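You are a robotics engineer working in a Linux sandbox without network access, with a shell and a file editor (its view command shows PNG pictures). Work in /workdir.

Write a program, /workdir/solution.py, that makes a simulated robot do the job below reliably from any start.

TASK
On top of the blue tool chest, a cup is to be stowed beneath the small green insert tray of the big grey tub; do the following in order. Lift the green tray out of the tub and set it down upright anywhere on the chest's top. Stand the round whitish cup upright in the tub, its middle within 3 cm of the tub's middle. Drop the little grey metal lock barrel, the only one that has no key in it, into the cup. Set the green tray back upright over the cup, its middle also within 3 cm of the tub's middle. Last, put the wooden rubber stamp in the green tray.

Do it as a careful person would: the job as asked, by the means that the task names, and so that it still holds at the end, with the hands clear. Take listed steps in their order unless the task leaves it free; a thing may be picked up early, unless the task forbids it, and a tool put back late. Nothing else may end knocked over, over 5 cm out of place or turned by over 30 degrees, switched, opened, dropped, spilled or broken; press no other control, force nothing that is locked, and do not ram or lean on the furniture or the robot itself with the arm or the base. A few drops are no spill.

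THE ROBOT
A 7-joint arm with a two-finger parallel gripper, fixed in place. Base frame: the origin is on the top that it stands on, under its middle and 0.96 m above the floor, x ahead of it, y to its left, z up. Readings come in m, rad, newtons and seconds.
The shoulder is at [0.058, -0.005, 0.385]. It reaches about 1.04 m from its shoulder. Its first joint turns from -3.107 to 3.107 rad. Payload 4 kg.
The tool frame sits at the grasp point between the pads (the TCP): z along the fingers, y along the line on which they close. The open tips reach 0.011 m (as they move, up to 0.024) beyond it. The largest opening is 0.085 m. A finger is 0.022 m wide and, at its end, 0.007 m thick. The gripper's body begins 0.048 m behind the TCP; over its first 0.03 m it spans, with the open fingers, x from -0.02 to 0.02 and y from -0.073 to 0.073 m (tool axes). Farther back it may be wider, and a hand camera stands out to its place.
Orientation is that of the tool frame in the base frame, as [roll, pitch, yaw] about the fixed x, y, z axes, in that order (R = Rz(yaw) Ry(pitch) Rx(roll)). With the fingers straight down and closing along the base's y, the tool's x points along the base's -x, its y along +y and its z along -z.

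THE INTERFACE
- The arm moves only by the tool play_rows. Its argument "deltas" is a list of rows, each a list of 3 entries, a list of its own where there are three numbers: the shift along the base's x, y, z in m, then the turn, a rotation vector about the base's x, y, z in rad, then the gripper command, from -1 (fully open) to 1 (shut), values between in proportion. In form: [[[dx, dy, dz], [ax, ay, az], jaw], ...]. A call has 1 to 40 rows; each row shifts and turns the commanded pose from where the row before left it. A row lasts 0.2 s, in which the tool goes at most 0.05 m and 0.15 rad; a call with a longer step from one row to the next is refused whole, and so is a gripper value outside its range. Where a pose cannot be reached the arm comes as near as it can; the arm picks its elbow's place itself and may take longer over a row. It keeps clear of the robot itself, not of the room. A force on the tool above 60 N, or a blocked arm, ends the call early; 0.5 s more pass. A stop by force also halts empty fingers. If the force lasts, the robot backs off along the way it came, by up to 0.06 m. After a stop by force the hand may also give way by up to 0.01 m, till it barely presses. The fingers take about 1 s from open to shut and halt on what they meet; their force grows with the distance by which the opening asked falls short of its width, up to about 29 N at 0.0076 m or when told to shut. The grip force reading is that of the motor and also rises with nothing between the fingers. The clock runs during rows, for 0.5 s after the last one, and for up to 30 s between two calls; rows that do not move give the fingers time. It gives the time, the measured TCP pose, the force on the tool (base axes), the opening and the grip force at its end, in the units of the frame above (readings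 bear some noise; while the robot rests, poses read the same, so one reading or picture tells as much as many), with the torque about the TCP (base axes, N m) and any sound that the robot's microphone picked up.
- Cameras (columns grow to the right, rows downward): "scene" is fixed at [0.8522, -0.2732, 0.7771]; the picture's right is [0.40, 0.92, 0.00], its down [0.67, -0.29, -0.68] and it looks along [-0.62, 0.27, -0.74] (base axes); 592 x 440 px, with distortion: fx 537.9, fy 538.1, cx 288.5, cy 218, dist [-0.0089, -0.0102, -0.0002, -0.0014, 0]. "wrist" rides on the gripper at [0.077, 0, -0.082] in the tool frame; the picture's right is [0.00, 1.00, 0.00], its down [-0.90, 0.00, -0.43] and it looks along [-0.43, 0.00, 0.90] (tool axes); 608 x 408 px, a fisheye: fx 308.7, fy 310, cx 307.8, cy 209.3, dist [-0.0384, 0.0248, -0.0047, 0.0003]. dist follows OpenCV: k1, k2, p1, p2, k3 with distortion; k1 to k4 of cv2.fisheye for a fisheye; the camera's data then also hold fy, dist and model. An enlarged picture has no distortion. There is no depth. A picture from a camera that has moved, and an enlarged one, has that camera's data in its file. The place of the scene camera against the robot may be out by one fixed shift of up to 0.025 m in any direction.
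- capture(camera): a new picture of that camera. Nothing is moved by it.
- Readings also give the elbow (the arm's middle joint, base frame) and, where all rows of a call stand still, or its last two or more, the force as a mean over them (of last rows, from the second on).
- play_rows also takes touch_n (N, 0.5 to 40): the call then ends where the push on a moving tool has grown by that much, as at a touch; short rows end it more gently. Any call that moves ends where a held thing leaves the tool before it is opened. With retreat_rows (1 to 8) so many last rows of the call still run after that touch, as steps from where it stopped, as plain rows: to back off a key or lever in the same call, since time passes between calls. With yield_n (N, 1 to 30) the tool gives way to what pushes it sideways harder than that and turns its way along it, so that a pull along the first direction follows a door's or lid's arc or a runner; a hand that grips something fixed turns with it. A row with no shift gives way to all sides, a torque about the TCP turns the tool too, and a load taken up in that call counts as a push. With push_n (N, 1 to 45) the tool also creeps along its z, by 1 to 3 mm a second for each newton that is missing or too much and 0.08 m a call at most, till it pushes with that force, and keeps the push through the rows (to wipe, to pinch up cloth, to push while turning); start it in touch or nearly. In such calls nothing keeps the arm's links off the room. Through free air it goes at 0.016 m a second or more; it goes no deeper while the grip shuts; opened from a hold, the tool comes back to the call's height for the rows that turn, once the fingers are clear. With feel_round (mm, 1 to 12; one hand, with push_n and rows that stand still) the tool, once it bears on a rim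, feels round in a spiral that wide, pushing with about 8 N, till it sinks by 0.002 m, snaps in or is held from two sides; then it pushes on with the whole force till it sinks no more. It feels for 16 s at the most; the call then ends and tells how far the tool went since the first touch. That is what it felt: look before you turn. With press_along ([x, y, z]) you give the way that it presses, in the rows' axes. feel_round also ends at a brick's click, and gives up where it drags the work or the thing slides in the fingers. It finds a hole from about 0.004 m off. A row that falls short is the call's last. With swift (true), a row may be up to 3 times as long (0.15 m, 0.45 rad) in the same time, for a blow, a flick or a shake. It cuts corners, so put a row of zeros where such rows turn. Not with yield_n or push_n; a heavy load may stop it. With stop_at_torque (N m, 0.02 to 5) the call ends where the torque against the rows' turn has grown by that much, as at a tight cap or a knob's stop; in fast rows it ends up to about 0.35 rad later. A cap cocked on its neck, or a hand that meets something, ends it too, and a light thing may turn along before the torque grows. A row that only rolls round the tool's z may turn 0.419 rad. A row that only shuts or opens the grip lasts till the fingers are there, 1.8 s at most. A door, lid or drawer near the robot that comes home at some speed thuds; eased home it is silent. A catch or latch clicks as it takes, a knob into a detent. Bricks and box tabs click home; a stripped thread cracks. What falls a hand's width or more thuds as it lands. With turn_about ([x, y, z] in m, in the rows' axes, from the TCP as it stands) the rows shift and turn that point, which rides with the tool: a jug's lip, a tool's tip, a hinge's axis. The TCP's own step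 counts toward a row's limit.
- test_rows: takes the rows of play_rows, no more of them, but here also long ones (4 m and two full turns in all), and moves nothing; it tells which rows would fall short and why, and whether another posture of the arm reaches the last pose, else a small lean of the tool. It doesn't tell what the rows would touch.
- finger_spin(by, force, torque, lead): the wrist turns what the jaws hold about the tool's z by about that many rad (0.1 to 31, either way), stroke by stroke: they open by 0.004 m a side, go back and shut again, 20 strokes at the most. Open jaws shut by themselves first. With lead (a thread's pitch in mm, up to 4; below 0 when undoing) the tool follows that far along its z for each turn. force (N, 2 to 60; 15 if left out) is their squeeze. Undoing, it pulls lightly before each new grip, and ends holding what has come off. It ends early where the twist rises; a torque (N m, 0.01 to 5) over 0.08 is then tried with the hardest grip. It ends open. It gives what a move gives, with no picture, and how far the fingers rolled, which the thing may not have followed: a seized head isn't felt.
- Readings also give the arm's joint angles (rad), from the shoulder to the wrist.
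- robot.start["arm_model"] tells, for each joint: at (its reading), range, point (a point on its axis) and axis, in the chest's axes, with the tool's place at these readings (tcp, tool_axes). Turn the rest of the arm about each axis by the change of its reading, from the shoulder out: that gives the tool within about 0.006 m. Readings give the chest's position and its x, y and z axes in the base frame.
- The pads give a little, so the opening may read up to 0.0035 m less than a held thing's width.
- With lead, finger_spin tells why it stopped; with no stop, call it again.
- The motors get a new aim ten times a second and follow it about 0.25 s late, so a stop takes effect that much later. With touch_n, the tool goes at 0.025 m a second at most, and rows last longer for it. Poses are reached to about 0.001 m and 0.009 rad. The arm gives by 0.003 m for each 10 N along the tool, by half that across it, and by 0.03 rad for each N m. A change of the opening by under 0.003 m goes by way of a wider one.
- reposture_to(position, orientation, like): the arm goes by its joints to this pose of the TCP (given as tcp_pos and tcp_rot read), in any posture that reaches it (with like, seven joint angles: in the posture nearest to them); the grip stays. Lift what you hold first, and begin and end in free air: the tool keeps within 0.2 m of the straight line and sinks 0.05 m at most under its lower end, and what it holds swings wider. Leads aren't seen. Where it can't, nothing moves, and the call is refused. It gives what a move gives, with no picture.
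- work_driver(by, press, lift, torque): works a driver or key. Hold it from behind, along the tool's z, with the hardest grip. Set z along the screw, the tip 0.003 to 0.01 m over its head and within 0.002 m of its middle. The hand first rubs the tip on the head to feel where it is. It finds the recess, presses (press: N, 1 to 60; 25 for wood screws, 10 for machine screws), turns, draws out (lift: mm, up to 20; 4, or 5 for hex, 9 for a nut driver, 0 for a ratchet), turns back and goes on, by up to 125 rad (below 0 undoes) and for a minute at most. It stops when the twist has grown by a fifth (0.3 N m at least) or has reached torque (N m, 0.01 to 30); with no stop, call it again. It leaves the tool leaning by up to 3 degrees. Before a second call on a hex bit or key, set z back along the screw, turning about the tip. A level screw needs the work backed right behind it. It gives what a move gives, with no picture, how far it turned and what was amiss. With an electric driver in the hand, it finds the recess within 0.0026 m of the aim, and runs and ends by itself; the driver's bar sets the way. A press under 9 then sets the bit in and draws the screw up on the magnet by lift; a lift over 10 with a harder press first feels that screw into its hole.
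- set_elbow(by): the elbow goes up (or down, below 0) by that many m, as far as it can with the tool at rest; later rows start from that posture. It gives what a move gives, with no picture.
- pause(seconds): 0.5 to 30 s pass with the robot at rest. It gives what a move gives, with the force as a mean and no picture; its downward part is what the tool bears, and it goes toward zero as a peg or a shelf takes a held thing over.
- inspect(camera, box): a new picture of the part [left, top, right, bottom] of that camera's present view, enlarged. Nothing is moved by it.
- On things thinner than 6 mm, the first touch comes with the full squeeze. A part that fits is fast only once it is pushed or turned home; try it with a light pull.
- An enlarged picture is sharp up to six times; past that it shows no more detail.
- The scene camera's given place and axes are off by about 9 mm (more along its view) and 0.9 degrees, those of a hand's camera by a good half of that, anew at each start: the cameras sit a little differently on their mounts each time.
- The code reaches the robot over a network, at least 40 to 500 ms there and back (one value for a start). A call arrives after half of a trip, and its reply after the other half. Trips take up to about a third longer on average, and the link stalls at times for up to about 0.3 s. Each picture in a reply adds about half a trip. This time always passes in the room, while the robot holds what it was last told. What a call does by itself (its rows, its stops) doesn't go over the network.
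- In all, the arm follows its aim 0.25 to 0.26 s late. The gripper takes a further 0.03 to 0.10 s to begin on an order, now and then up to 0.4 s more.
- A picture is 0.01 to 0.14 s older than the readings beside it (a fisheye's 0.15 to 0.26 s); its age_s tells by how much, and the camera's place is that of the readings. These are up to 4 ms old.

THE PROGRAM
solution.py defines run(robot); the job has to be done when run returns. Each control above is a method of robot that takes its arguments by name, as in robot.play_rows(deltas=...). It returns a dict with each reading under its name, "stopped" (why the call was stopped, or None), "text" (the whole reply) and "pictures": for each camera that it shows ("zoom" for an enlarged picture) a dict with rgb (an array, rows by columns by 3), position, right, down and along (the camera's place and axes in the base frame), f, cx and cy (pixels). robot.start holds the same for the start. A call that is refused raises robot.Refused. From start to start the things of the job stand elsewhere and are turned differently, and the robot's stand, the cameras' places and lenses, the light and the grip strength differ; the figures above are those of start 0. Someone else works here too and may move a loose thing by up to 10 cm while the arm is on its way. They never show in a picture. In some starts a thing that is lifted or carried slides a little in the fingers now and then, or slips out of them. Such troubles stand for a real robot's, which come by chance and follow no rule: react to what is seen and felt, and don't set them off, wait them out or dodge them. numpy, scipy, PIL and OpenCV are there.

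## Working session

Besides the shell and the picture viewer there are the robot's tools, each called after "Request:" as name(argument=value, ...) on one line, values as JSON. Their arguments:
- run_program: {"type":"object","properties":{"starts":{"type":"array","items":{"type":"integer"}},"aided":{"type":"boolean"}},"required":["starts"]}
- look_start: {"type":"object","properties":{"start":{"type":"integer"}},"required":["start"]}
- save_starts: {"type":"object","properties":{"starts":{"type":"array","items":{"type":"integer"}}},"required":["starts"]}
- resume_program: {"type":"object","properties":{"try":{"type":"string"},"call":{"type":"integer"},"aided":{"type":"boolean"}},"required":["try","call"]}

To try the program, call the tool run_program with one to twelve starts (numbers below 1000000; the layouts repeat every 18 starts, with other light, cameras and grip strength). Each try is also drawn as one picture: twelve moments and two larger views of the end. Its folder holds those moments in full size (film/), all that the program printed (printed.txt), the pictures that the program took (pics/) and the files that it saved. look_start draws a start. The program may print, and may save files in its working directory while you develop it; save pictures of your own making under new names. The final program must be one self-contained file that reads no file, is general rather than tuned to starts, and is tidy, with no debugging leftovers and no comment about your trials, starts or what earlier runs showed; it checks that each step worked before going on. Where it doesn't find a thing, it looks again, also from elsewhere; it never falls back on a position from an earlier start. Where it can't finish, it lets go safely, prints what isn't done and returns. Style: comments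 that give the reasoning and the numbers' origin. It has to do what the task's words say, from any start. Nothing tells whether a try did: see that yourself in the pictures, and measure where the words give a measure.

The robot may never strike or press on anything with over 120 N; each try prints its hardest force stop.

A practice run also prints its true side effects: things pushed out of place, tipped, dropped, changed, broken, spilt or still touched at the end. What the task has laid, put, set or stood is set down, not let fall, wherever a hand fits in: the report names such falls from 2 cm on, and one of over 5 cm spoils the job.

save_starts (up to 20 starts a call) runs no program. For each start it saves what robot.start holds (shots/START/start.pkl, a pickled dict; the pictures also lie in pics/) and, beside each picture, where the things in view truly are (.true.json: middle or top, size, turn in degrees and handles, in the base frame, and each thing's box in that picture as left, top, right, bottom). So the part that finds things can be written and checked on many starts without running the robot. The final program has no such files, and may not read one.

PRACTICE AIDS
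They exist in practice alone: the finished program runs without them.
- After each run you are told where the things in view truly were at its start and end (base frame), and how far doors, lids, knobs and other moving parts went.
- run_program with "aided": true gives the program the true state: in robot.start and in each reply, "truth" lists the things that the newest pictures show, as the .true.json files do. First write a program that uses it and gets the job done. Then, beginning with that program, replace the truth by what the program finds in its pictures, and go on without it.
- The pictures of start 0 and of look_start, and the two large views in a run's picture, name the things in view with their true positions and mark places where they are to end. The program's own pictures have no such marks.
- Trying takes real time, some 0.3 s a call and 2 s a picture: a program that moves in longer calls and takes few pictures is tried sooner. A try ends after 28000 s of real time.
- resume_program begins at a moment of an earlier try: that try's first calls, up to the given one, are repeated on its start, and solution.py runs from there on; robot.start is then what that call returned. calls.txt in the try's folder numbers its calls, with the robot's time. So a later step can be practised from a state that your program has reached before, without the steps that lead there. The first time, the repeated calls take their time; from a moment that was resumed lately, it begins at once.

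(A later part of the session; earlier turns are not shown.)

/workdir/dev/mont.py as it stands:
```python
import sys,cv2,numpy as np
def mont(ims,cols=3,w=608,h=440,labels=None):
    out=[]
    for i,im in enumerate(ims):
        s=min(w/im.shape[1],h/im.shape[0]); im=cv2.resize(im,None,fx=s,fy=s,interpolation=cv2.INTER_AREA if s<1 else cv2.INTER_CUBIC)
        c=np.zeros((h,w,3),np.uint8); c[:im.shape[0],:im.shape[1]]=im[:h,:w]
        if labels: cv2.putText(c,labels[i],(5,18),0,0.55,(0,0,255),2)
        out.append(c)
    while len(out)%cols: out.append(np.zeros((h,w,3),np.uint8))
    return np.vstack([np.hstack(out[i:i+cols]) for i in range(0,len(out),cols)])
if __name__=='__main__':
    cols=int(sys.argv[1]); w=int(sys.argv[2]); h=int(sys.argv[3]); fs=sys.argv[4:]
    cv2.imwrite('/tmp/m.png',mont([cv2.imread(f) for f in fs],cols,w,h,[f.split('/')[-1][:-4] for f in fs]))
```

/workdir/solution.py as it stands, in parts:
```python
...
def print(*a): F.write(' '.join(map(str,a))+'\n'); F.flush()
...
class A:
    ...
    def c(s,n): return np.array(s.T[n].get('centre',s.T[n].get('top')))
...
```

View /tmp/m.png

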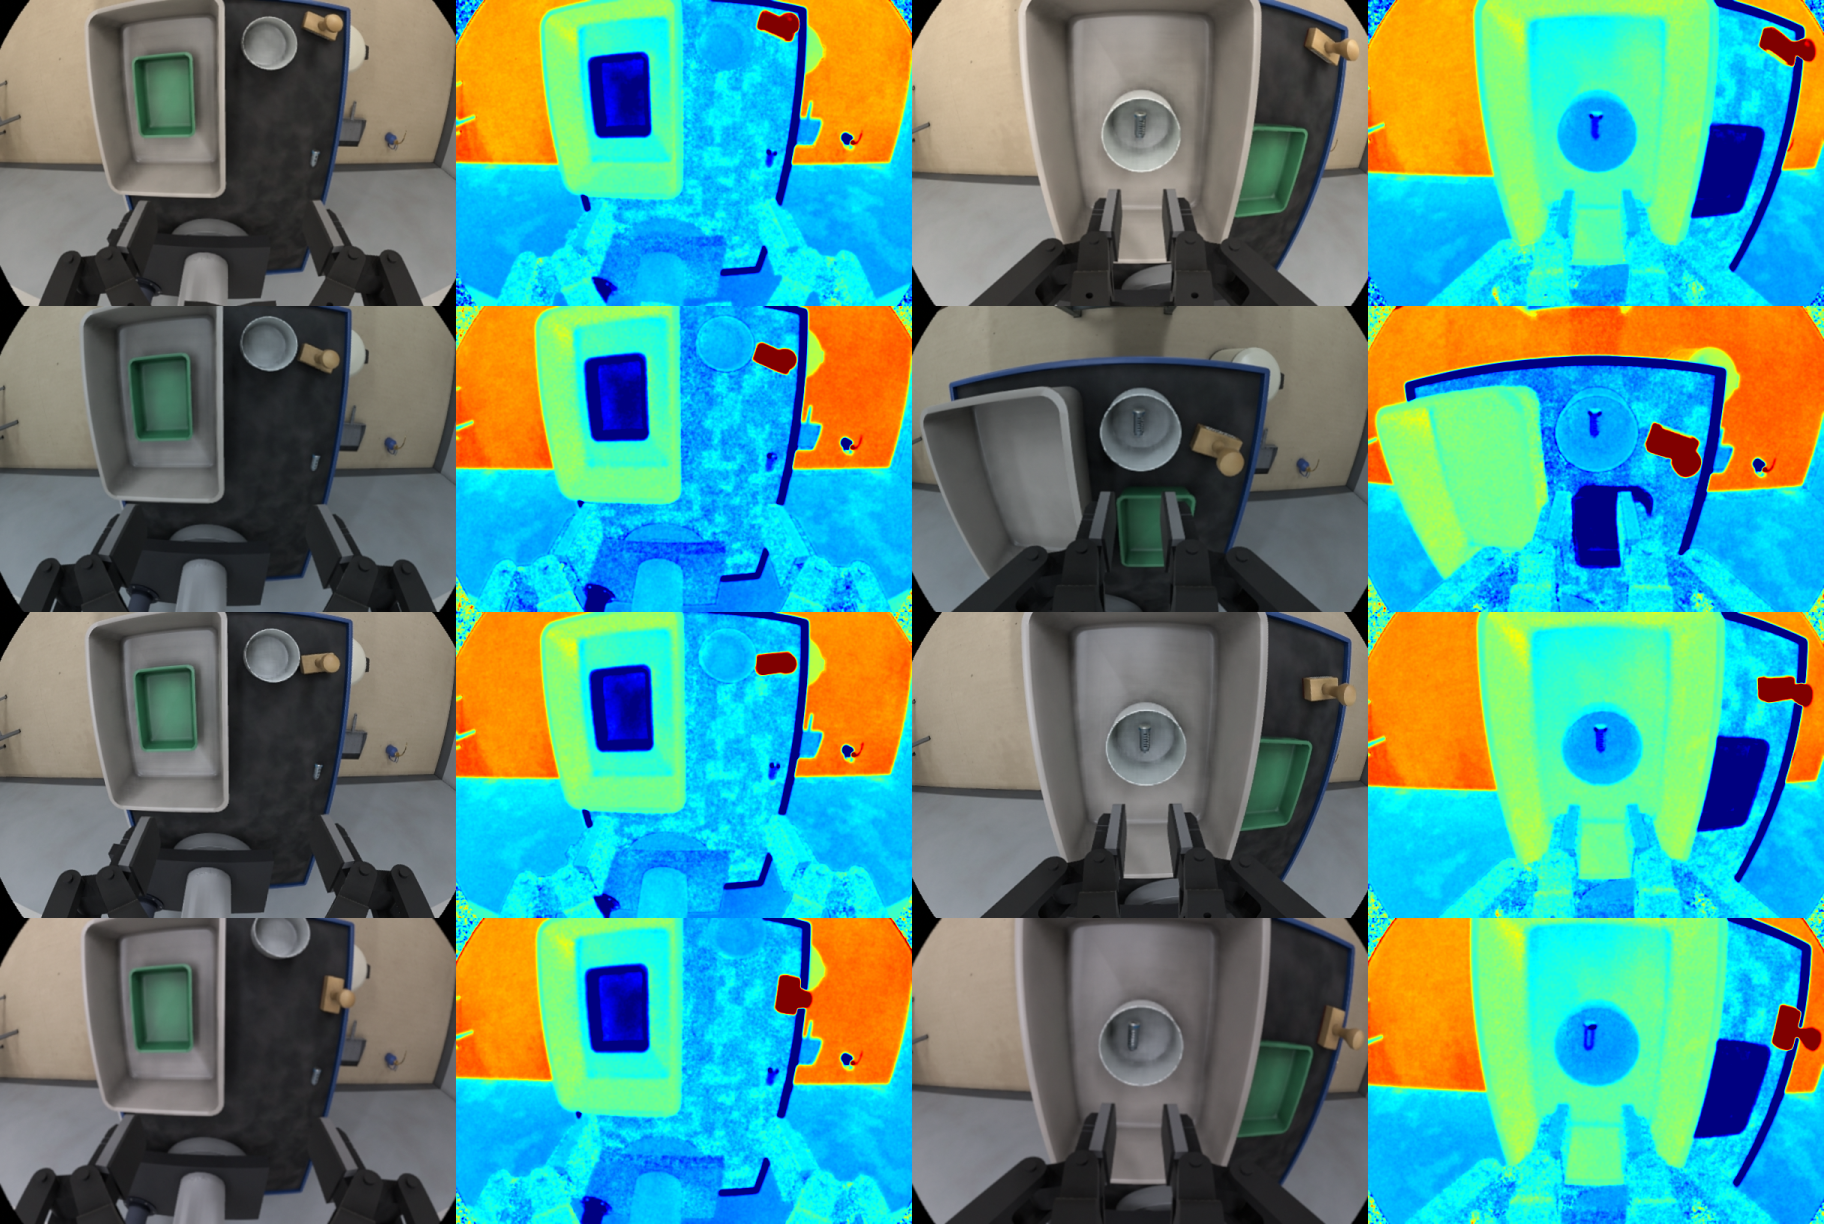

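```bash
mkdir -p /workdir/src; cd /workdir; cat > src/a_geometry.py <<'EOF'
"""Stow a cup, with the lock barrel in it, under the green tray of the grey tub; the stamp goes on top.

The hand camera does all the seeing. It is first calibrated against the tub's rim; then the
outlines of the things are fitted to colour masks, on the chest and again in the hand. Each round
looks at the whole top, takes the first step that does not hold yet, and does it with a grip that
has been checked for room against all that was seen. A thing that was moved or has slipped out is
thus simply the next round's work.

Lengths are in m and angles in rad. A pose is a 4 x 4 matrix in the base frame, whose z = 0 is the
chest's top; a thing's own frame sits at the middle of its bounding box, with z up when it stands.
"""
import itertools

import cv2
import numpy as np
from scipy.spatial import cKDTree
from scipy.spatial.transform import Rotation

X, Y, Z = np.eye(3)


# ---------------------------------------------------------------- geometry

def turn(vector):
    return Rotation.from_rotvec(vector).as_matrix()


def turn_vector(matrix):
    return Rotation.from_matrix(matrix).as_rotvec()


def pose(place=(0, 0, 0), axes=np.eye(3)):
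    matrix = np.eye(4)
    matrix[:3, :3], matrix[:3, 3] = axes, place
    return matrix


def level(place, yaw=0.0):
    return pose(place, turn(yaw * Z))


def shifted(at, by):
    return pose(at[:3, 3] + by, at[:3, :3])


def apply(at, points):
    return points @ at[:3, :3].T + at[:3, 3]


def within(at, points):
    """The points in the frame of that pose."""
    return (points - at[:3, 3]) @ at[:3, :3]


def wrap(angle, period=2 * np.pi):
    return (angle + period / 2) % period - period / 2


def yaw_of(at):
    return np.arctan2(at[1, 0], at[0, 0])


def tilt_of(at):
    return np.arccos(np.clip(at[2, 2], -1, 1))


def gap_xy(first, second):
    return np.linalg.norm(first[:2, 3] - second[:2, 3])


def ring(z, half_x, half_y, corner, step=0.003):
    """Evenly spaced points round a rectangle with round corners (a circle if all three are equal)."""
    angle = (np.arange(32) // 8 * 7 + np.arange(32) % 8) * np.pi / 14
    points = np.c_[np.repeat([1, -1, -1, 1], 8) * (half_x - corner) + corner * np.cos(angle),
                   np.repeat([1, 1, -1, -1], 8) * (half_y - corner) + corner * np.sin(angle),
                   np.full(32, z)]
    return along_loop(points, step)


def along_loop(points, step):
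    loop = np.vstack([points, points[:1]])
    length = np.r_[0, np.cumsum(np.linalg.norm(np.diff(loop, axis=0), axis=1))]
    at = np.linspace(0, length[-1], max(12, int(length[-1] / step)), endpoint=False)
    return np.stack([np.interp(at, length, column) for column in loop.T], axis=1)


def outside_by(points, half_x, half_y, corner):
    """Signed distance in x and y from a rectangle with round corners; below 0 inside."""
    beyond = np.abs(points[..., :2]) - [half_x - corner, half_y - corner]
    return np.linalg.norm(np.maximum(beyond, 0), axis=-1) + np.minimum(beyond.max(axis=-1), 0) - corner


def skin(profile, step):
    """Points on the surface that joins the rings (z, half x, half y, corner radius) of a profile."""
    rings = [ring(*profile[0], step)]
    for lower, upper in zip(np.array(profile), np.array(profile[1:])):
        count = int(np.ceil(np.linalg.norm((upper - lower)[:3]) / step))
        rings += [ring(*(lower + (upper - lower) * k / count), step) for k in range(1, count + 1)]
    return np.vstack(rings)


def lathe(*rows):
    return [(z, radius, radius, radius) for z, radius in rows]


class Shape:
    """A thing as convex parts (for its outline in a picture) and as a skin of points (for room).

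    Profiles count z from the thing's foot; `lining` goes on from the last ring, down the inside.
    """

    def __init__(self, height, parts, lining=()):
        foot = height / 2 * Z
        self.height = height
        self.hulls = [np.vstack([ring(*row, 0.004) for row in part]) - foot for part in parts]
        self.corners = np.vstack(self.hulls)
        self.radius = np.linalg.norm(self.corners, axis=1).max()
        # 4 mm is finer than the 7 mm of a finger tip, so no finger fits between the points unnoticed.
        self.skin = np.vstack([skin(part, 0.004) for part in parts[:-1]]
                              + [skin(parts[-1] + list(lining), 0.004)]) - foot

    def lowest(self, at):
        return apply(at, self.corners)[:, 2].min()

    def highest(self, at):
        return apply(at, self.corners)[:, 2].max()


# The things' sizes, measured in enlarged side views. Tub and tray have a lip and flared walls.
TUB_RIM, TUB_MOUTH = (0.154, 0.104, 0.025), (0.146, 0.096, 0.0177)
TUB_HEIGHT, FLOOR = 0.1, 0.004  # tub, tray and cup all have a floor 4 mm thick
CUP_RADIUS = 0.04
TUB = Shape(TUB_HEIGHT, [[(0, 0.142, 0.092, 0.015), (0.094, 0.15, 0.1, 0.021), (0.095, *TUB_RIM), (0.1, *TUB_RIM)]],
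            [(0.1, *TUB_MOUTH), (FLOOR, 0.138, 0.088, 0.01)])
SHAPES = {
    "tray": Shape(0.035, [[(0, 0.063, 0.043, 0.007), (0.004, 0.0665, 0.0465, 0.009),
                           (0.031, 0.072, 0.052, 0.012), (0.035, 0.072, 0.052, 0.012)]],
                  [(0.035, 0.067, 0.047, 0.008), (FLOOR, 0.063, 0.043, 0.005), (FLOOR, 0.022, 0.002, 0.002)]),
    "cup": Shape(0.06, [lathe((0, 0.036), (0.01, CUP_RADIUS), (0.06, CUP_RADIUS))],
                 lathe((0.06, 0.037), (FLOOR, 0.036), (FLOOR, 0.002))),
    "stamp": Shape(0.078, [[(0, 0.03, 0.015, 0.001), (0.005, 0.031, 0.016, 0.002), (0.021, 0.031, 0.016, 0.002),
                            (0.022, 0.016, 0.002, 0.002)],
                           lathe((0.022, 0.0085), (0.034, 0.007)), lathe((0.034, 0.007), (0.049, 0.0085)),
                           lathe((0.049, 0.0085), (0.063, 0.015), (0.071, 0.0135), (0.076, 0.008), (0.078, 0.002))]),
    "barrel": Shape(0.033, [lathe((0, 0.003), (0.003, 0.007), (0.033, 0.007))]),
}
BARREL_RADIUS = 0.007
# The chest's top inside its blue lip, and that lip's width and height.
CHEST_HALF, LIP_WIDTH, LIP_HEIGHT = (0.328, 0.218), 0.01, 0.012
LIP = skin([(0.002, *CHEST_HALF, 0.001), (LIP_HEIGHT, *CHEST_HALF, 0.001),
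            (LIP_HEIGHT, CHEST_HALF[0] + LIP_WIDTH, CHEST_HALF[1] + LIP_WIDTH, 0.001)], 0.005)
# The robot's own stand, fixed in the base frame: round foot, mounting plate, the arm's column, a post.
STAND_PARTS = [skin(lathe((0, 0.11), (0.03, 0.11), (0.07, 0.09)), 0.008),
               skin([(0.07, 0.105, 0.17, 0.001), (0.1, 0.105, 0.17, 0.001), (0.1, 0.04, 0.1, 0.001)], 0.008)
               + [0.015, 0.04, 0],
               skin(lathe((0.1, 0.05), (0.44, 0.06)), 0.012) + [0.06, 0, 0],
               skin(lathe((0.1, 0.035), (0.44, 0.035)), 0.012) + [-0.04, 0.17, 0]]


# ---------------------------------------------------------------- the hand

FULL_OPENING = 0.085


def tip_reach(opening):
    """How far the tips stand beyond the TCP: they swing on links 57 mm long, 24 mm out when shut."""
    return 0.024 - 0.057 + np.sqrt(0.057 ** 2 - (opening / 2 - 0.006) ** 2)


def hand_boxes(opening):
    """The hand as boxes [low corner, high corner] in the tool frame, measured in side views.

    The first four are the two finger tips (pad and backing), the rest stays off the things.
    """
    half, tip = opening / 2, tip_reach(opening)
    knuckle = 0.065 + 0.008 * min(1, opening / 0.06)
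    ankle = half + 0.033
    sided = [(0.011, half, half + 0.0075, tip - 0.0375, tip),
             (0.008, half + 0.002, half + 0.0135, tip - 0.042, tip - 0.006),
             (0.0195, half + 0.001, ankle, tip - 0.056, tip - 0.04),
             (0.0195, half * 0.7, (2 * ankle + knuckle) / 3, tip - 0.066, tip - 0.056),
             (0.0195, half * 0.4, (ankle + 2 * knuckle) / 3, tip - 0.078, tip - 0.066)]
    boxes = [[(-x, min(side * inner, side * outer), back), (x, max(side * inner, side * outer), front)]
             for x, inner, outer, back, front in sided for side in (1, -1)]
    boxes += [[(-0.02, -knuckle, -0.1), (0.02, knuckle, tip - 0.078)],
              [(-0.02, -0.025, -0.1), (0.02, 0.025, -0.048)],  # palm
              [(-0.038, -0.038, -0.15), (0.038, 0.038, -0.1)],  # coupling
              [(-0.057, -0.022, -0.126), (-0.03, 0.022, -0.085)],  # connector box
              [(0.038, -0.015, -0.13), (0.1, 0.015, -0.085)],  # hand camera
              [(-0.047, -0.047, -0.33), (0.082, 0.047, -0.138)]]  # wrist with its sensor head
    return np.array(boxes)


def box_corners(boxes):
    picks = np.array(list(itertools.product((0, 1), repeat=3)))
    return boxes[:, picks, np.arange(3)]


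def box_distance(boxes, points):
    """The least distance of any of the points from any of the boxes; below 0 inside."""
    if not len(points):
        return np.inf
    beyond = np.maximum(boxes[:, None, 0] - points, points - boxes[:, None, 1])
    deepest = beyond.max(axis=2).min()
    return deepest if deepest < 0 else np.sqrt((np.maximum(beyond, 0) ** 2).sum(axis=2).min())
EOF
cat > src/b_seeing.py <<'EOF'


# ---------------------------------------------------------------- pictures

def sample(image, pixels):
    pixels = np.atleast_2d(pixels.astype(np.float32))
    grid = pixels[None] if pixels.ndim == 2 else pixels
    values = cv2.remap(image, grid[..., 0], grid[..., 1], cv2.INTER_LINEAR)
    return values[0] if pixels.ndim == 2 else values


def grown(mask, by):
    return cv2.dilate(mask.astype(np.uint8), cv2.getStructuringElement(cv2.MORPH_ELLIPSE, (2 * by + 1,) * 2)) > 0


def loop_normals(pixels):
    """Outward unit normals of a closed curve in a picture."""
    tangent = np.roll(pixels, -1, axis=0) - np.roll(pixels, 1, axis=0)
    normal = tangent[:, ::-1] * [1, -1] / (np.linalg.norm(tangent, axis=1, keepdims=True) + 1e-9)
    return normal if np.sum(normal * (pixels - pixels.mean(axis=0))) > 0 else -normal


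class View:
    """One picture of the hand camera, with the tool's pose and opening at that moment."""

    def __init__(self, picture, tool, opening, mount):
        self.picture, self.tool, self.opening = picture, tool, opening
        self.rgb = cv2.GaussianBlur(picture["rgb"].astype(np.float32), (0, 0), 0.7)
        self.brightness = np.log(self.rgb.mean(axis=2) + 4)
        self.remount(mount)

    def remount(self, mount):
        """Correct the camera's given pose by a shift and a turn (six numbers) in its own axes."""
        u, _, vt = np.linalg.svd(np.c_[self.picture["right"], self.picture["down"], self.picture["along"]])
        self.place = np.asarray(self.picture["position"]) + u @ vt @ mount[:3]
        self.axes = u @ vt @ turn(mount[3:])

    def project(self, points):
        lens, local = self.picture, (points - self.place) @ self.axes
        off_axis = np.hypot(local[..., 0], local[..., 1]) + 1e-12
        angle = np.minimum(np.arctan2(off_axis, local[..., 2]), 1.6)
        k1, k2, k3, k4 = lens["dist"][:4]
        square = angle ** 2
        scale = angle * (1 + square * (k1 + square * (k2 + square * (k3 + square * k4)))) / off_axis
        return np.stack([lens["cx"] + lens["f"] * scale * local[..., 0],
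                         lens["cy"] + lens["fy"] * scale * local[..., 1]], axis=-1)

    def rays(self, pixels):
        lens = self.picture
        flat = cv2.fisheye.undistortPoints(
            np.asarray(pixels, float).reshape(-1, 1, 2),
            np.array([[lens["f"], 0, lens["cx"]], [0, lens["fy"], lens["cy"]], [0, 0, 1]]),
            np.asarray(lens["dist"][:4], float)).reshape(-1, 2)
        rays = np.c_[flat, np.ones(len(flat))] @ self.axes.T
        return rays / np.linalg.norm(rays, axis=1, keepdims=True)

    def on_plane(self, pixels, z):
        rays = self.rays(pixels)
        return self.place + rays * ((z - self.place[2]) / np.minimum(rays[:, 2], -1e-3))[:, None]

    def slopes(self, points, normals):
        """How many pixels each point's image goes along its normal for a metre along x, y and z."""
        here = self.project(points)
        return np.stack([((self.project(points + 1e-4 * axis) - here) * normals).sum(axis=1) / 1e-4
                         for axis in (X, Y, Z)], axis=1)

    def hull_loop(self, points, step=0.002):
        """The points of a convex body that form its outline from here, in order."""
        rays = points - self.place
        rays /= np.linalg.norm(rays, axis=1, keepdims=True)
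        ahead = rays.mean(axis=0) / np.linalg.norm(rays.mean(axis=0))
        side = np.cross(ahead, self.axes[:, 1] + 0.01 * self.axes[:, 0])
        flat = rays @ np.c_[side, np.cross(ahead, side)] / np.maximum(rays @ ahead, 0.05)[:, None]
        order = cv2.convexHull((flat * 1000).astype(np.float32), returnPoints=False)[:, 0]
        return along_loop(points[order], step)

    def filled(self, loops):
        mask = np.zeros(self.brightness.shape, np.uint8)
        for loop in loops:
            cv2.fillPoly(mask, [np.round(self.project(loop) * 8).astype(np.int32)], 1, shift=3)
        return mask > 0

    def covered_by(self, bodies):
        return self.filled([self.hull_loop(body, 0.005) for body in bodies])

    def find_clear_part(self):
        """The pixels that show the room: not the black corners, the picture's border or the fingers."""
        rows, columns = np.indices(self.brightness.shape)
        self.clear = np.hypot(columns - self.picture["cx"], rows - self.picture["cy"]) < self.picture["f"]
        self.clear[[0, 1, -2, -1]] = self.clear[:, [0, 1, -2, -1]] = False
        fingers = apply(self.tool, box_corners(hand_boxes(self.opening)[:12]))
        self.clear &= ~grown(self.covered_by(fingers), 4)

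    def sees(self, pixels):
        return sample(self.clear.astype(np.float32), pixels) > 0.99

    def top_map(self, image, z, xs, ys):
        """The image as it would lie on the plane at height z: one row for each y, one column for each x."""
        pixels = self.project(np.stack([*np.meshgrid(xs, ys), np.full((len(ys), len(xs)), z)], axis=-1))
        return sample(image.astype(np.float32), pixels), self.sees(pixels)

    def find_hues(self, grey):
        """Hues as logarithms of colour ratios against the tub's grey, which takes out light and cast."""
        red, green, blue = np.moveaxis(np.log((self.rgb + 4) / (grey + 4)), 2, 0)
        self.warmth, self.greenness = red - blue, green - (red + blue) / 2

    def sort_pixels(self, tub, chest):
        """Make a mask for each coloured thing. Each limit lies about halfway between two surfaces:

        greenness is 0.3 on the tray and under 0.08 on all else; warmth is 0.4 on the stamp's wood, 0.17
        on the room's floor, -0.06 to 0.03 in the tub, -0.13 on the cup and under -0.5 on the blue lip.
        The cup has the mat's hue, but is at least half as bright again.
        """
        self.tub = tub
        self.on_tub = self.covered_by([apply(tub, TUB.corners)])
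        stand = grown(self.covered_by([part[::7] for part in STAND_PARTS[:2]]), 4)
        top = self.filled([apply(chest, ring(0, *CHEST_HALF, 0.001, 0.01))])
        self.on_mat = top & ~self.on_tub & ~stand & self.clear
        self.on_top = self.on_mat | (self.on_tub & self.clear)
        green = self.greenness > 0.13
        mat = self.brightness[self.on_mat & ~green]
        self.mat_brightness = np.percentile(mat, 40) if mat.size > 2000 else np.median(self.brightness) - 0.8
        wood = (self.warmth > 0.28) & (self.brightness > self.mat_brightness)
        white = ((self.warmth < np.where(self.on_tub, -0.095, -0.06)) & (self.warmth > -0.3) & ~grown(green, 1)
                 & (self.brightness > self.mat_brightness + 0.4) & self.on_top)
        self.masks = {name: cv2.morphologyEx((mask & self.clear).astype(np.uint8), cv2.MORPH_OPEN, np.ones((3, 3)))
                      for name, mask in (("tray", green), ("stamp", wood), ("cup", white))}
        # The cup's rim shows as a thin line that is brighter than both its sides.
        self.ridges = cv2.morphologyEx(self.brightness, cv2.MORPH_TOPHAT, np.ones((7, 7)))

    def hidden_by_tub(self, points):
        local, eye = within(self.tub, points), within(self.tub, self.place)
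        rim = TUB_HEIGHT / 2
        to_rim = (eye - local) * ((rim - local[:, 2]) / np.maximum(eye[2] - local[:, 2], 1e-3))[:, None]
        inside = outside_by(local, *TUB_MOUTH) < 0
        behind_wall = outside_by(local + to_rim, *TUB_MOUTH) > -0.002
        behind_tub = np.min([outside_by(local + k * to_rim, *TUB_RIM) for k in (0.3, 0.6, 1)], axis=0) < 0.002
        return (local[:, 2] < rim) & np.where(inside, behind_wall, behind_tub)


# ---------------------------------------------------------------- tub, chest and the camera's mount

MAP_STEP = 0.0025
MAP_X, MAP_Y = np.arange(-0.3, 0.9, MAP_STEP), np.arange(-0.6, 0.6, MAP_STEP)  # all that is in easy reach


def best_match(layers, points, weights_at, yaws):
    """Slide and turn a pattern of points over top maps; gives the level pose where it scores highest."""
    half = int(np.linalg.norm(points[:, :2], axis=1).max() / MAP_STEP) + 2
    best = (-np.inf, None)
    for yaw in yaws:
        cells = np.round(points @ turn(yaw * Z).T / MAP_STEP).astype(int) + half
        score = 0
        for layer, weights in zip(layers, weights_at(yaw)):
            pattern = np.zeros((2 * half + 1,) * 2, np.float32)
            np.add.at(pattern, (cells[:, 1], cells[:, 0]), weights)
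            score = score + cv2.filter2D(layer, -1, pattern, borderType=cv2.BORDER_CONSTANT)
        row, column = np.unravel_index(score.argmax(), score.shape)
        if score[row, column] > best[0]:
            best = (score[row, column], level((MAP_X[column], MAP_Y[row], 0), yaw))
    return best[1]


def search_tub(views):
    """The rough pose of the tub: where edges run the right way all round a rim of its size and height."""
    layers = np.zeros((2, len(MAP_Y), len(MAP_X)), np.float32)
    for view in views:
        image, seen = view.top_map(view.brightness, TUB_HEIGHT, MAP_X, MAP_Y)
        slope = cv2.Sobel(image, -1, 1, 0) + 1j * cv2.Sobel(image, -1, 0, 1)
        # Doubling the angle makes an edge count alike whichever of its sides is the bright one.
        edge = slope ** 2 / (np.abs(slope) ** 2 + 0.2 ** 2) * ~grown(~seen, 2)
        layers += [cv2.GaussianBlur(part.astype(np.float32), (0, 0), 1.2) for part in (edge.real, edge.imag)]
    rim = ring(0, *np.mean([TUB_RIM, TUB_MOUTH], axis=0))
    facing = np.arctan2(*loop_normals(rim[:, :2]).T[::-1])
    found = best_match(layers, rim, lambda yaw: (np.cos(2 * (facing + yaw)), np.sin(2 * (facing + yaw))),
                       np.radians(np.arange(-90, 90, 3)))
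    return shifted(found, TUB_HEIGHT / 2 * Z)


def fit_tub(views, tub, mount, calibrate):
    """Fit the rim's two edges to the pictures. Gives the tub, the mount and the share of edge points met.

    With `calibrate` the camera's mount is fitted as well. Views at different turns of the hand tell
    the two apart, since an error of the mount turns with the hand while the tub stays.
    """
    edges = [(ring(TUB_HEIGHT / 2, *TUB_RIM, 0.005), -1), (ring(TUB_HEIGHT / 2, *TUB_MOUTH, 0.005), 1)]
    # The mount is off by some 5 mm and half a degree; the tub's x, y and yaw are free.
    stiffness = 1 / np.array([0.005] * 3 + [0.009] * 3 + [1] * 3) * ([1] * 9 if calibrate else [1e6] * 6 + [1] * 3)
    for reach in (12, 10, 7, 5, 3, 3, 3):
        steps = np.arange(-reach, reach + 0.1, 0.5)
        slopes, misses, looked_at = [np.zeros((0, 9))], [np.zeros(0)], 0
        for view, (edge, sign) in itertools.product(views, edges):
            points = apply(tub, edge)
            pixels = view.project(points)
            normals = loop_normals(pixels)
            lines = pixels[:, None] + steps[:, None] * normals[:, None]
            # The rim faces the light, so it is brighter than what lies on either side of it.
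            rise = sign * np.gradient(sample(view.brightness, lines), 0.5, axis=1)
            peak = rise.argmax(axis=1)
            seen = view.sees(lines).all(axis=1)
            met = seen & (rise.max(axis=1) > 0.025) & (peak > 0) & (peak < len(steps) - 1)
            looked_at += seen.sum()
            slope = view.slopes(points, normals)[met]
            slopes.append(np.c_[-slope @ view.axes, -np.cross(points[met] - view.place, slope) @ view.axes,
                                slope[:, :2], np.cross(points[met] - tub[:3, 3], slope)[:, 2]])
            misses.append(steps[peak[met]])
        slope, miss = np.vstack(slopes), np.concatenate(misses)
        weight = 1 / (1 + (miss / (reach / 4)) ** 2)
        change = np.linalg.solve(slope.T @ (slope * weight[:, None]) + np.diag(stiffness ** 2),
                                 slope.T @ (miss * weight) - calibrate * stiffness ** 2 * np.r_[mount, 0, 0, 0])
        mount = mount + change[:6]
        tub = level(tub[:3, 3] + [*change[6:8], 0], yaw_of(tub) + change[8])
        for view in views:
            view.remount(mount)
    return tub, mount, np.sum(np.abs(miss) < 1.1) / max(looked_at, 100)


def tub_grey(views, tub):
    """The colour of the tub's inner walls, high up where nothing stands before them."""
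    wall = apply(tub, np.vstack([ring(z, 0.143, 0.093, 0.015) for z in (0.025, 0.035)]))
    colours = []
    for view in views:
        pixels = view.project(wall)
        colours.append(sample(view.rgb, pixels)[view.sees(pixels)])
    return np.median(np.vstack(colours), axis=0)


def search_chest(views):
    """The chest's top, from its blue lip."""
    blue = sum(np.prod(view.top_map(view.warmth < -0.45, LIP_HEIGHT, MAP_X, MAP_Y), axis=0) for view in views)
    lip = ring(0, CHEST_HALF[0] + LIP_WIDTH / 2, CHEST_HALF[1] + LIP_WIDTH / 2, 0.001)
    layers = [cv2.GaussianBlur(blue.astype(np.float32), (0, 0), 1.5)]
    rough = best_match(layers, lip, lambda yaw: [1], np.radians(np.arange(-90, 90, 3)))
    return best_match(layers, lip, lambda yaw: [1], yaw_of(rough) + np.radians(np.arange(-2, 2.1, 0.5)))


# ---------------------------------------------------------------- tray, cup and stamp

# How far a fit may plausibly move from its first guess: x, y, z and the turns about them.
RESTING = np.array([0.1, 0.1, 1e-5, 1e-5, 1e-5, 1])
FREE = np.array([0.1, 0.1, 0.1, 1, 1, 1])
# In the hand (tool axes) a thing can slide along the pads and swing about the line between them.
GRIPPED = np.array([0.004, 0.001, 0.008, 0.03, 0.15, 0.02])
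CUP_RIM = ring(0.03, *[CUP_RADIUS - 0.0006] * 3, 0.003)


class Sighting:
    """What one view shows of one thing near a place: its mask there and the mask's true border."""

    def __init__(self, view, name, near, radius):
        self.view, self.name, self.shape = view, name, SHAPES[name]
        ball = near + radius * np.vstack([ring(z, *[np.sqrt(1 - z * z)] * 3, 0.5) for z in (-0.9, -0.5, 0, 0.5, 0.9)])
        ball[:, 2] = np.minimum(ball[:, 2], view.place[2] - 0.02)
        count, labels, stats, _ = cv2.connectedComponentsWithStats(view.masks[name] * view.covered_by([ball]))
        areas = stats[1:, cv2.CC_STAT_AREA]
        self.mask = np.isin(labels, 1 + np.flatnonzero(areas > max(60, 0.15 * areas.max(initial=0)))).astype(np.uint8)
        loops, _ = cv2.findContours(self.mask, cv2.RETR_EXTERNAL, cv2.CHAIN_APPROX_NONE)
        cv2.drawContours(self.mask, loops, -1, 1, -1)
        # Where the mask ends at a finger, at the tub's rim or at another thing, it may just be hidden.
        others = [mask for other, mask in view.masks.items() if other != name]
        self.unknown = grown(~(view.on_top if name == "cup" else view.clear), 2)
        self.unknown |= grown(cv2.morphologyEx(np.max(others, axis=0), cv2.MORPH_OPEN, np.ones((5, 5))), 2) & (self.mask == 0)
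        border = np.vstack([loop[:, 0] for loop in loops] + [np.zeros((0, 2), int)])
        border = border[~grown(self.unknown, 2)[border[:, 1], border[:, 0]]]
        if len(border) and near[2] < TUB_HEIGHT:
            at_rim = outside_by(within(view.tub, view.on_plane(border, TUB_HEIGHT)), *TUB_RIM)
            border = border[(at_rim > 0.004) | (at_rim < -0.011)]
        self.border = border[::max(1, len(border) // 120)].astype(float)

    def outline(self, at):
        """Points on the thing's outline at that pose, their pixels and the outward normals there."""
        loops = [self.view.hull_loop(apply(at, hull)) for hull in self.shape.hulls]
        images = [self.view.project(loop) for loop in loops]
        normals = [loop_normals(image) for image in images]
        free = [np.all([((image[:, None] - images[k][::3]) * normals[k][::3]).sum(axis=2).max(axis=1) > -0.5
                        for k in range(len(images)) if k != part] + [np.ones(len(image), bool)], axis=0)
                for part, image in enumerate(images)]
        return [np.vstack(parts)[np.concatenate(free)] for parts in (loops, images, normals)]

    def misses(self, at, reach):
        """Model points, their normals in the picture, and by how many pixels the picture lies off them."""
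        points, pixels, normals = self.outline(at)
        distance, nearest = cKDTree(pixels).query(self.border)
        # Border pixels lie half a pixel inside the true edge.
        miss = ((self.border - pixels[nearest]) * normals[nearest]).sum(axis=1) + 0.5
        miss = np.where(distance > np.abs(miss) + 4, np.sign(miss) * distance, miss)
        points, normals = points[nearest], normals[nearest]
        if self.name == "cup" and within(at, self.view.place)[2] > 0.04:
            rim = apply(at, CUP_RIM)
            pixels = self.view.project(rim)
            across, steps = loop_normals(pixels), np.arange(-reach, reach + 0.1, 0.5)
            lines = pixels[:, None] + steps[:, None] * across[:, None]
            ridge = sample(self.view.ridges, lines)
            seen = self.view.sees(lines).all(axis=1) & ~self.view.hidden_by_tub(rim)
            off = np.where(ridge.max(axis=1) > 0.05, steps[ridge.argmax(axis=1)], np.inf)
            points, normals = np.vstack([points, rim[seen]]), np.vstack([normals, across[seen]])
            miss = np.r_[miss, off[seen]]
        return points, normals, miss

    def support(self, at):
        """Of the thing's surface points that should show, how many fall on its mask, and how many are there."""
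        points = apply(at, self.shape.skin[::7])
        pixels = self.view.project(points)
        shown = (sample((~self.unknown).astype(np.float32), pixels) > 0.99) & ~self.view.hidden_by_tub(points)
        return np.sum(sample(grown(self.mask, 2).astype(np.float32), pixels)[shown] > 0.5), shown.sum()


def fit_thing(sightings, guess, spread, axes=np.eye(3), reaches=(24, 16, 12, 8, 6, 4, 3, 3)):
    """Draw the thing's outline onto the masks' borders. Gives its pose and a quality from 0 to 1."""
    at, basis = guess, np.kron(np.eye(2), axes)
    stiffness = basis @ np.diag(spread ** -2.0) @ basis.T
    for reach in reaches:
        normal = stiffness + np.diag([1e3] * 3 + [10] * 3) * reach  # damping, for what a view leaves open
        pull = -stiffness @ np.r_[at[:3, 3] - guess[:3, 3], turn_vector(at[:3, :3] @ guess[:3, :3].T)]
        for sighting in sightings:
            points, normals, miss = sighting.misses(at, reach)
            slope = sighting.view.slopes(points, normals)
            slope = np.c_[slope, np.cross(points - at[:3, 3], slope)]
            weight = 1 / (1 + (miss / (reach / 3)) ** 2)
            normal += slope.T @ (slope * weight[:, None])
            pull += slope.T @ (np.where(weight > 0, miss, 0) * weight)
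        change = np.linalg.solve(normal, pull)
        at = pose(at[:3, 3] + change[:3], turn(change[3:]) @ at[:3, :3])
    return at, fit_quality(sightings, at)


def fit_quality(sightings, at):
    miss = np.concatenate([sighting.misses(at, 4)[2] for sighting in sightings])
    on_mask, shown = np.sum([sighting.support(at) for sighting in sightings], axis=0)
    if len(miss) < 25 or shown < 10:
        return 0.0
    return np.mean(1 / (1 + (miss / 2.5) ** 4)) * on_mask / shown
EOF
cat > dev/build.py <<'EOF'
import glob,sys
s=''.join(open(f).read() for f in sorted(glob.glob('/workdir/src/*.py')))
open('/workdir/dev/sol.py','w').write(s)
if len(sys.argv)>1:
    if sys.argv[1]!='final': s+=open('/workdir/dev/hook.py').read().replace('FAULTS = None','FAULTS = '+sys.argv[1])
    open('/workdir/solution.py','w').write(s)
EOF
python3 dev/build.py
cat > dev/t1.py <<'EOF'
import sys,pickle,glob,time; sys.path.insert(0,'dev')
from sol import *
from mont import mont
N={'tray':'parts tray','cup':'spare pot','barrel':'torn-seal barrel','stamp':'rubber stamp','tub':'key tote','chest':'tool chest top'}
def truth(e,n):
    t=[t for t in e['truth'] if t['name']==N[n]]
    return t[0] if t else None
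def mk(e,mount):
    l=e['last']; v=View(e['pic'],pose(l['tcp_pos'],Rotation.from_euler('xyz',l['tcp_rot']).as_matrix()),l['width'],mount); v.find_clear_part(); return v
def setup(d):
    L=pickle.load(open(d+'/log.pkl','rb'))
    V=[mk(e,np.zeros(6)) for e in L[:3]]
    t0=time.time(); tub=search_tub(V[1:2]); t1=time.time()
    r=tub.copy()
    tub,mount,q=fit_tub(V,tub,np.zeros(6),True)
    grey=tub_grey(V,tub)
    for v in V: v.find_clear_part(); v.find_hues(grey)
    t2=time.time(); chest=search_chest(V); t3=time.time()
    t=truth(L[0],'tub'); c=np.array(t.get('centre',t.get('top')))
    print(d[5:],'rough',np.round((r[:2,3]-c[:2])*1000),'tub',np.round((tub[:2,3]-c[:2])*1000,1),round(np.degrees(yaw_of(tub)),1),'q',round(q,2),'mount',np.round(mount[:3]*1000,1),np.round(np.degrees(mount[3:]),2),'chest',np.round((chest[:2,3]-truth(L[0],'chest')['top'][:2])*1000),round(np.degrees(yaw_of(chest)),1),'t %.1f %.1f %.1f'%(t1-t0,t2-t1,t3-t2))
    return tub,mount,grey,chest
if __name__=='__main__':
    S={d:setup(d) for d in sorted(glob.glob('runs/00[56]_*'))}
    pickle.dump(S,open('dev/setups.pkl','wb'))
EOF
python3 dev/t1.py
```

```text
005_start0 rough [-12.   5.] tub [ 0.3 -2. ] 0.1 q 0.96 mount [-1.1 -3.2 14.5] [0.08 0.3  0.15] chest [ 0. -0.] 0.0 t 1.1 0.1 1.1
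005_start1 rough [0. 5.] tub [ 0.2 -0.3] -0.2 q 0.85 mount [ 2.7 -0.5  5.5] [-0.49  0.32  0.12] chest [-2.  2.] 0.0 t 1.0 0.1 0.8
005_start3 rough [-5.  5.] tub [-0.8 -0.1] -0.1 q 0.99 mount [ 2.7 -0.2  5.2] [0.06 0.57 0.23] chest [ 0. -0.] 0.0 t 1.0 0.0 0.8
005_start5 rough [-7. -8.] tub [-0.8  0.8] 0.3 q 0.91 mount [-4.4 -0.6 -3.1] [0.24 0.21 0.16] chest [3. 5.] 0.0 t 1.0 0.1 0.8
006_start1 rough [0. 5.] tub [ 0.2 -0.3] -0.2 q 0.85 mount [ 2.7 -0.5  5.5] [-0.49  0.32  0.12] chest [-2.  2.] 0.0 t 1.0 0.1 0.9
006_start10 rough [ 0. -3.] tub [ 1.7 -0. ] -0.5 q 0.98 mount [-2.4  2.2 17.5] [-0.17 -0.44 -0.15] chest [0. 5.] 0.0 t 1.0 0.1 0.9
006_start11 rough [ 5. -5.] tub [ 1.4 -0.8] 0.1 q 0.9 mount [ 1.4  5.4 -3.8] [-0.19  0.19  0.1 ] chest [ 0. -0.] 0.0 t 1.0 0.1 0.9
006_start12 rough [0. 2.] tub [ 3.1 -1.6] -1.2 q 0.92 mount [1.7 1.1 8. ] [0.15 0.26 0.11] chest [0. 5.] -1.0 t 1.0 0.0 1.0
006_start13 rough [-10.  -5.] tub [-0.2 -0.8] 0.3 q 0.92 mount [-1.3 -6.6 -2.5] [-0.18  0.15  0.15] chest [ 0. -0.] 0.0 t 1.0 0.1 0.8
006_start14 rough [-5.  2.] tub [0.6 0. ] 0.1 q 1.0 mount [ 3.1 -1.7 14.8] [-0.21 -0.18 -0.12] chest [ 0. -0.] 0.0 t 0.9 0.1 0.8
006_start2 rough [-5. -3.] tub [ 0.6 -1.2] 0.1 q 0.98 mount [ 0.3 -2.7 -6.2] [-0.06  0.23  0.11] chest [0. 2.] 0.0 t 1.0 0.1 0.8
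006_start4 rough [-10.  -3.] tub [-2.1  0.8] 0.4 q 0.96 mount [ 1.9 -4.1 -5.1] [-0.19 -0.02 -0.06] chest [0. 2.] 0.0 t 1.0 0.1 0.8Traceback (most recent call last):
  File "/workdir/dev/t1.py", line 23, in <module>
    S={d:setup(d) for d in sorted(glob.glob('runs/00[56]_*'))}
         ~~~~~^^^
  File "/workdir/dev/t1.py", line 20, in setup
    print(d[5:],'rough',np.round((r[:2,3]-c[:2])*1000),'tub',np.round((tub[:2,3]-c[:2])*1000,1),round(np.degrees(yaw_of(tub)),1),'q',round(q,2),'mount',np.round(mount[:3]*1000,1),np.round(np.degrees(mount[3:]),2),'chest',np.round((chest[:2,3]-truth(L[0],'chest')['top'][:2])*1000),round(np.degrees(yaw_of(chest)),1),'t %.1f %.1f %.1f'%(t1-t0,t2-t1,t3-t2))
                                                                                                                                                                                                                                                   ~~~~~~~~~~~~~~~~~~~^^^^^^^
TypeError: 'NoneType' object is not subscriptable
```

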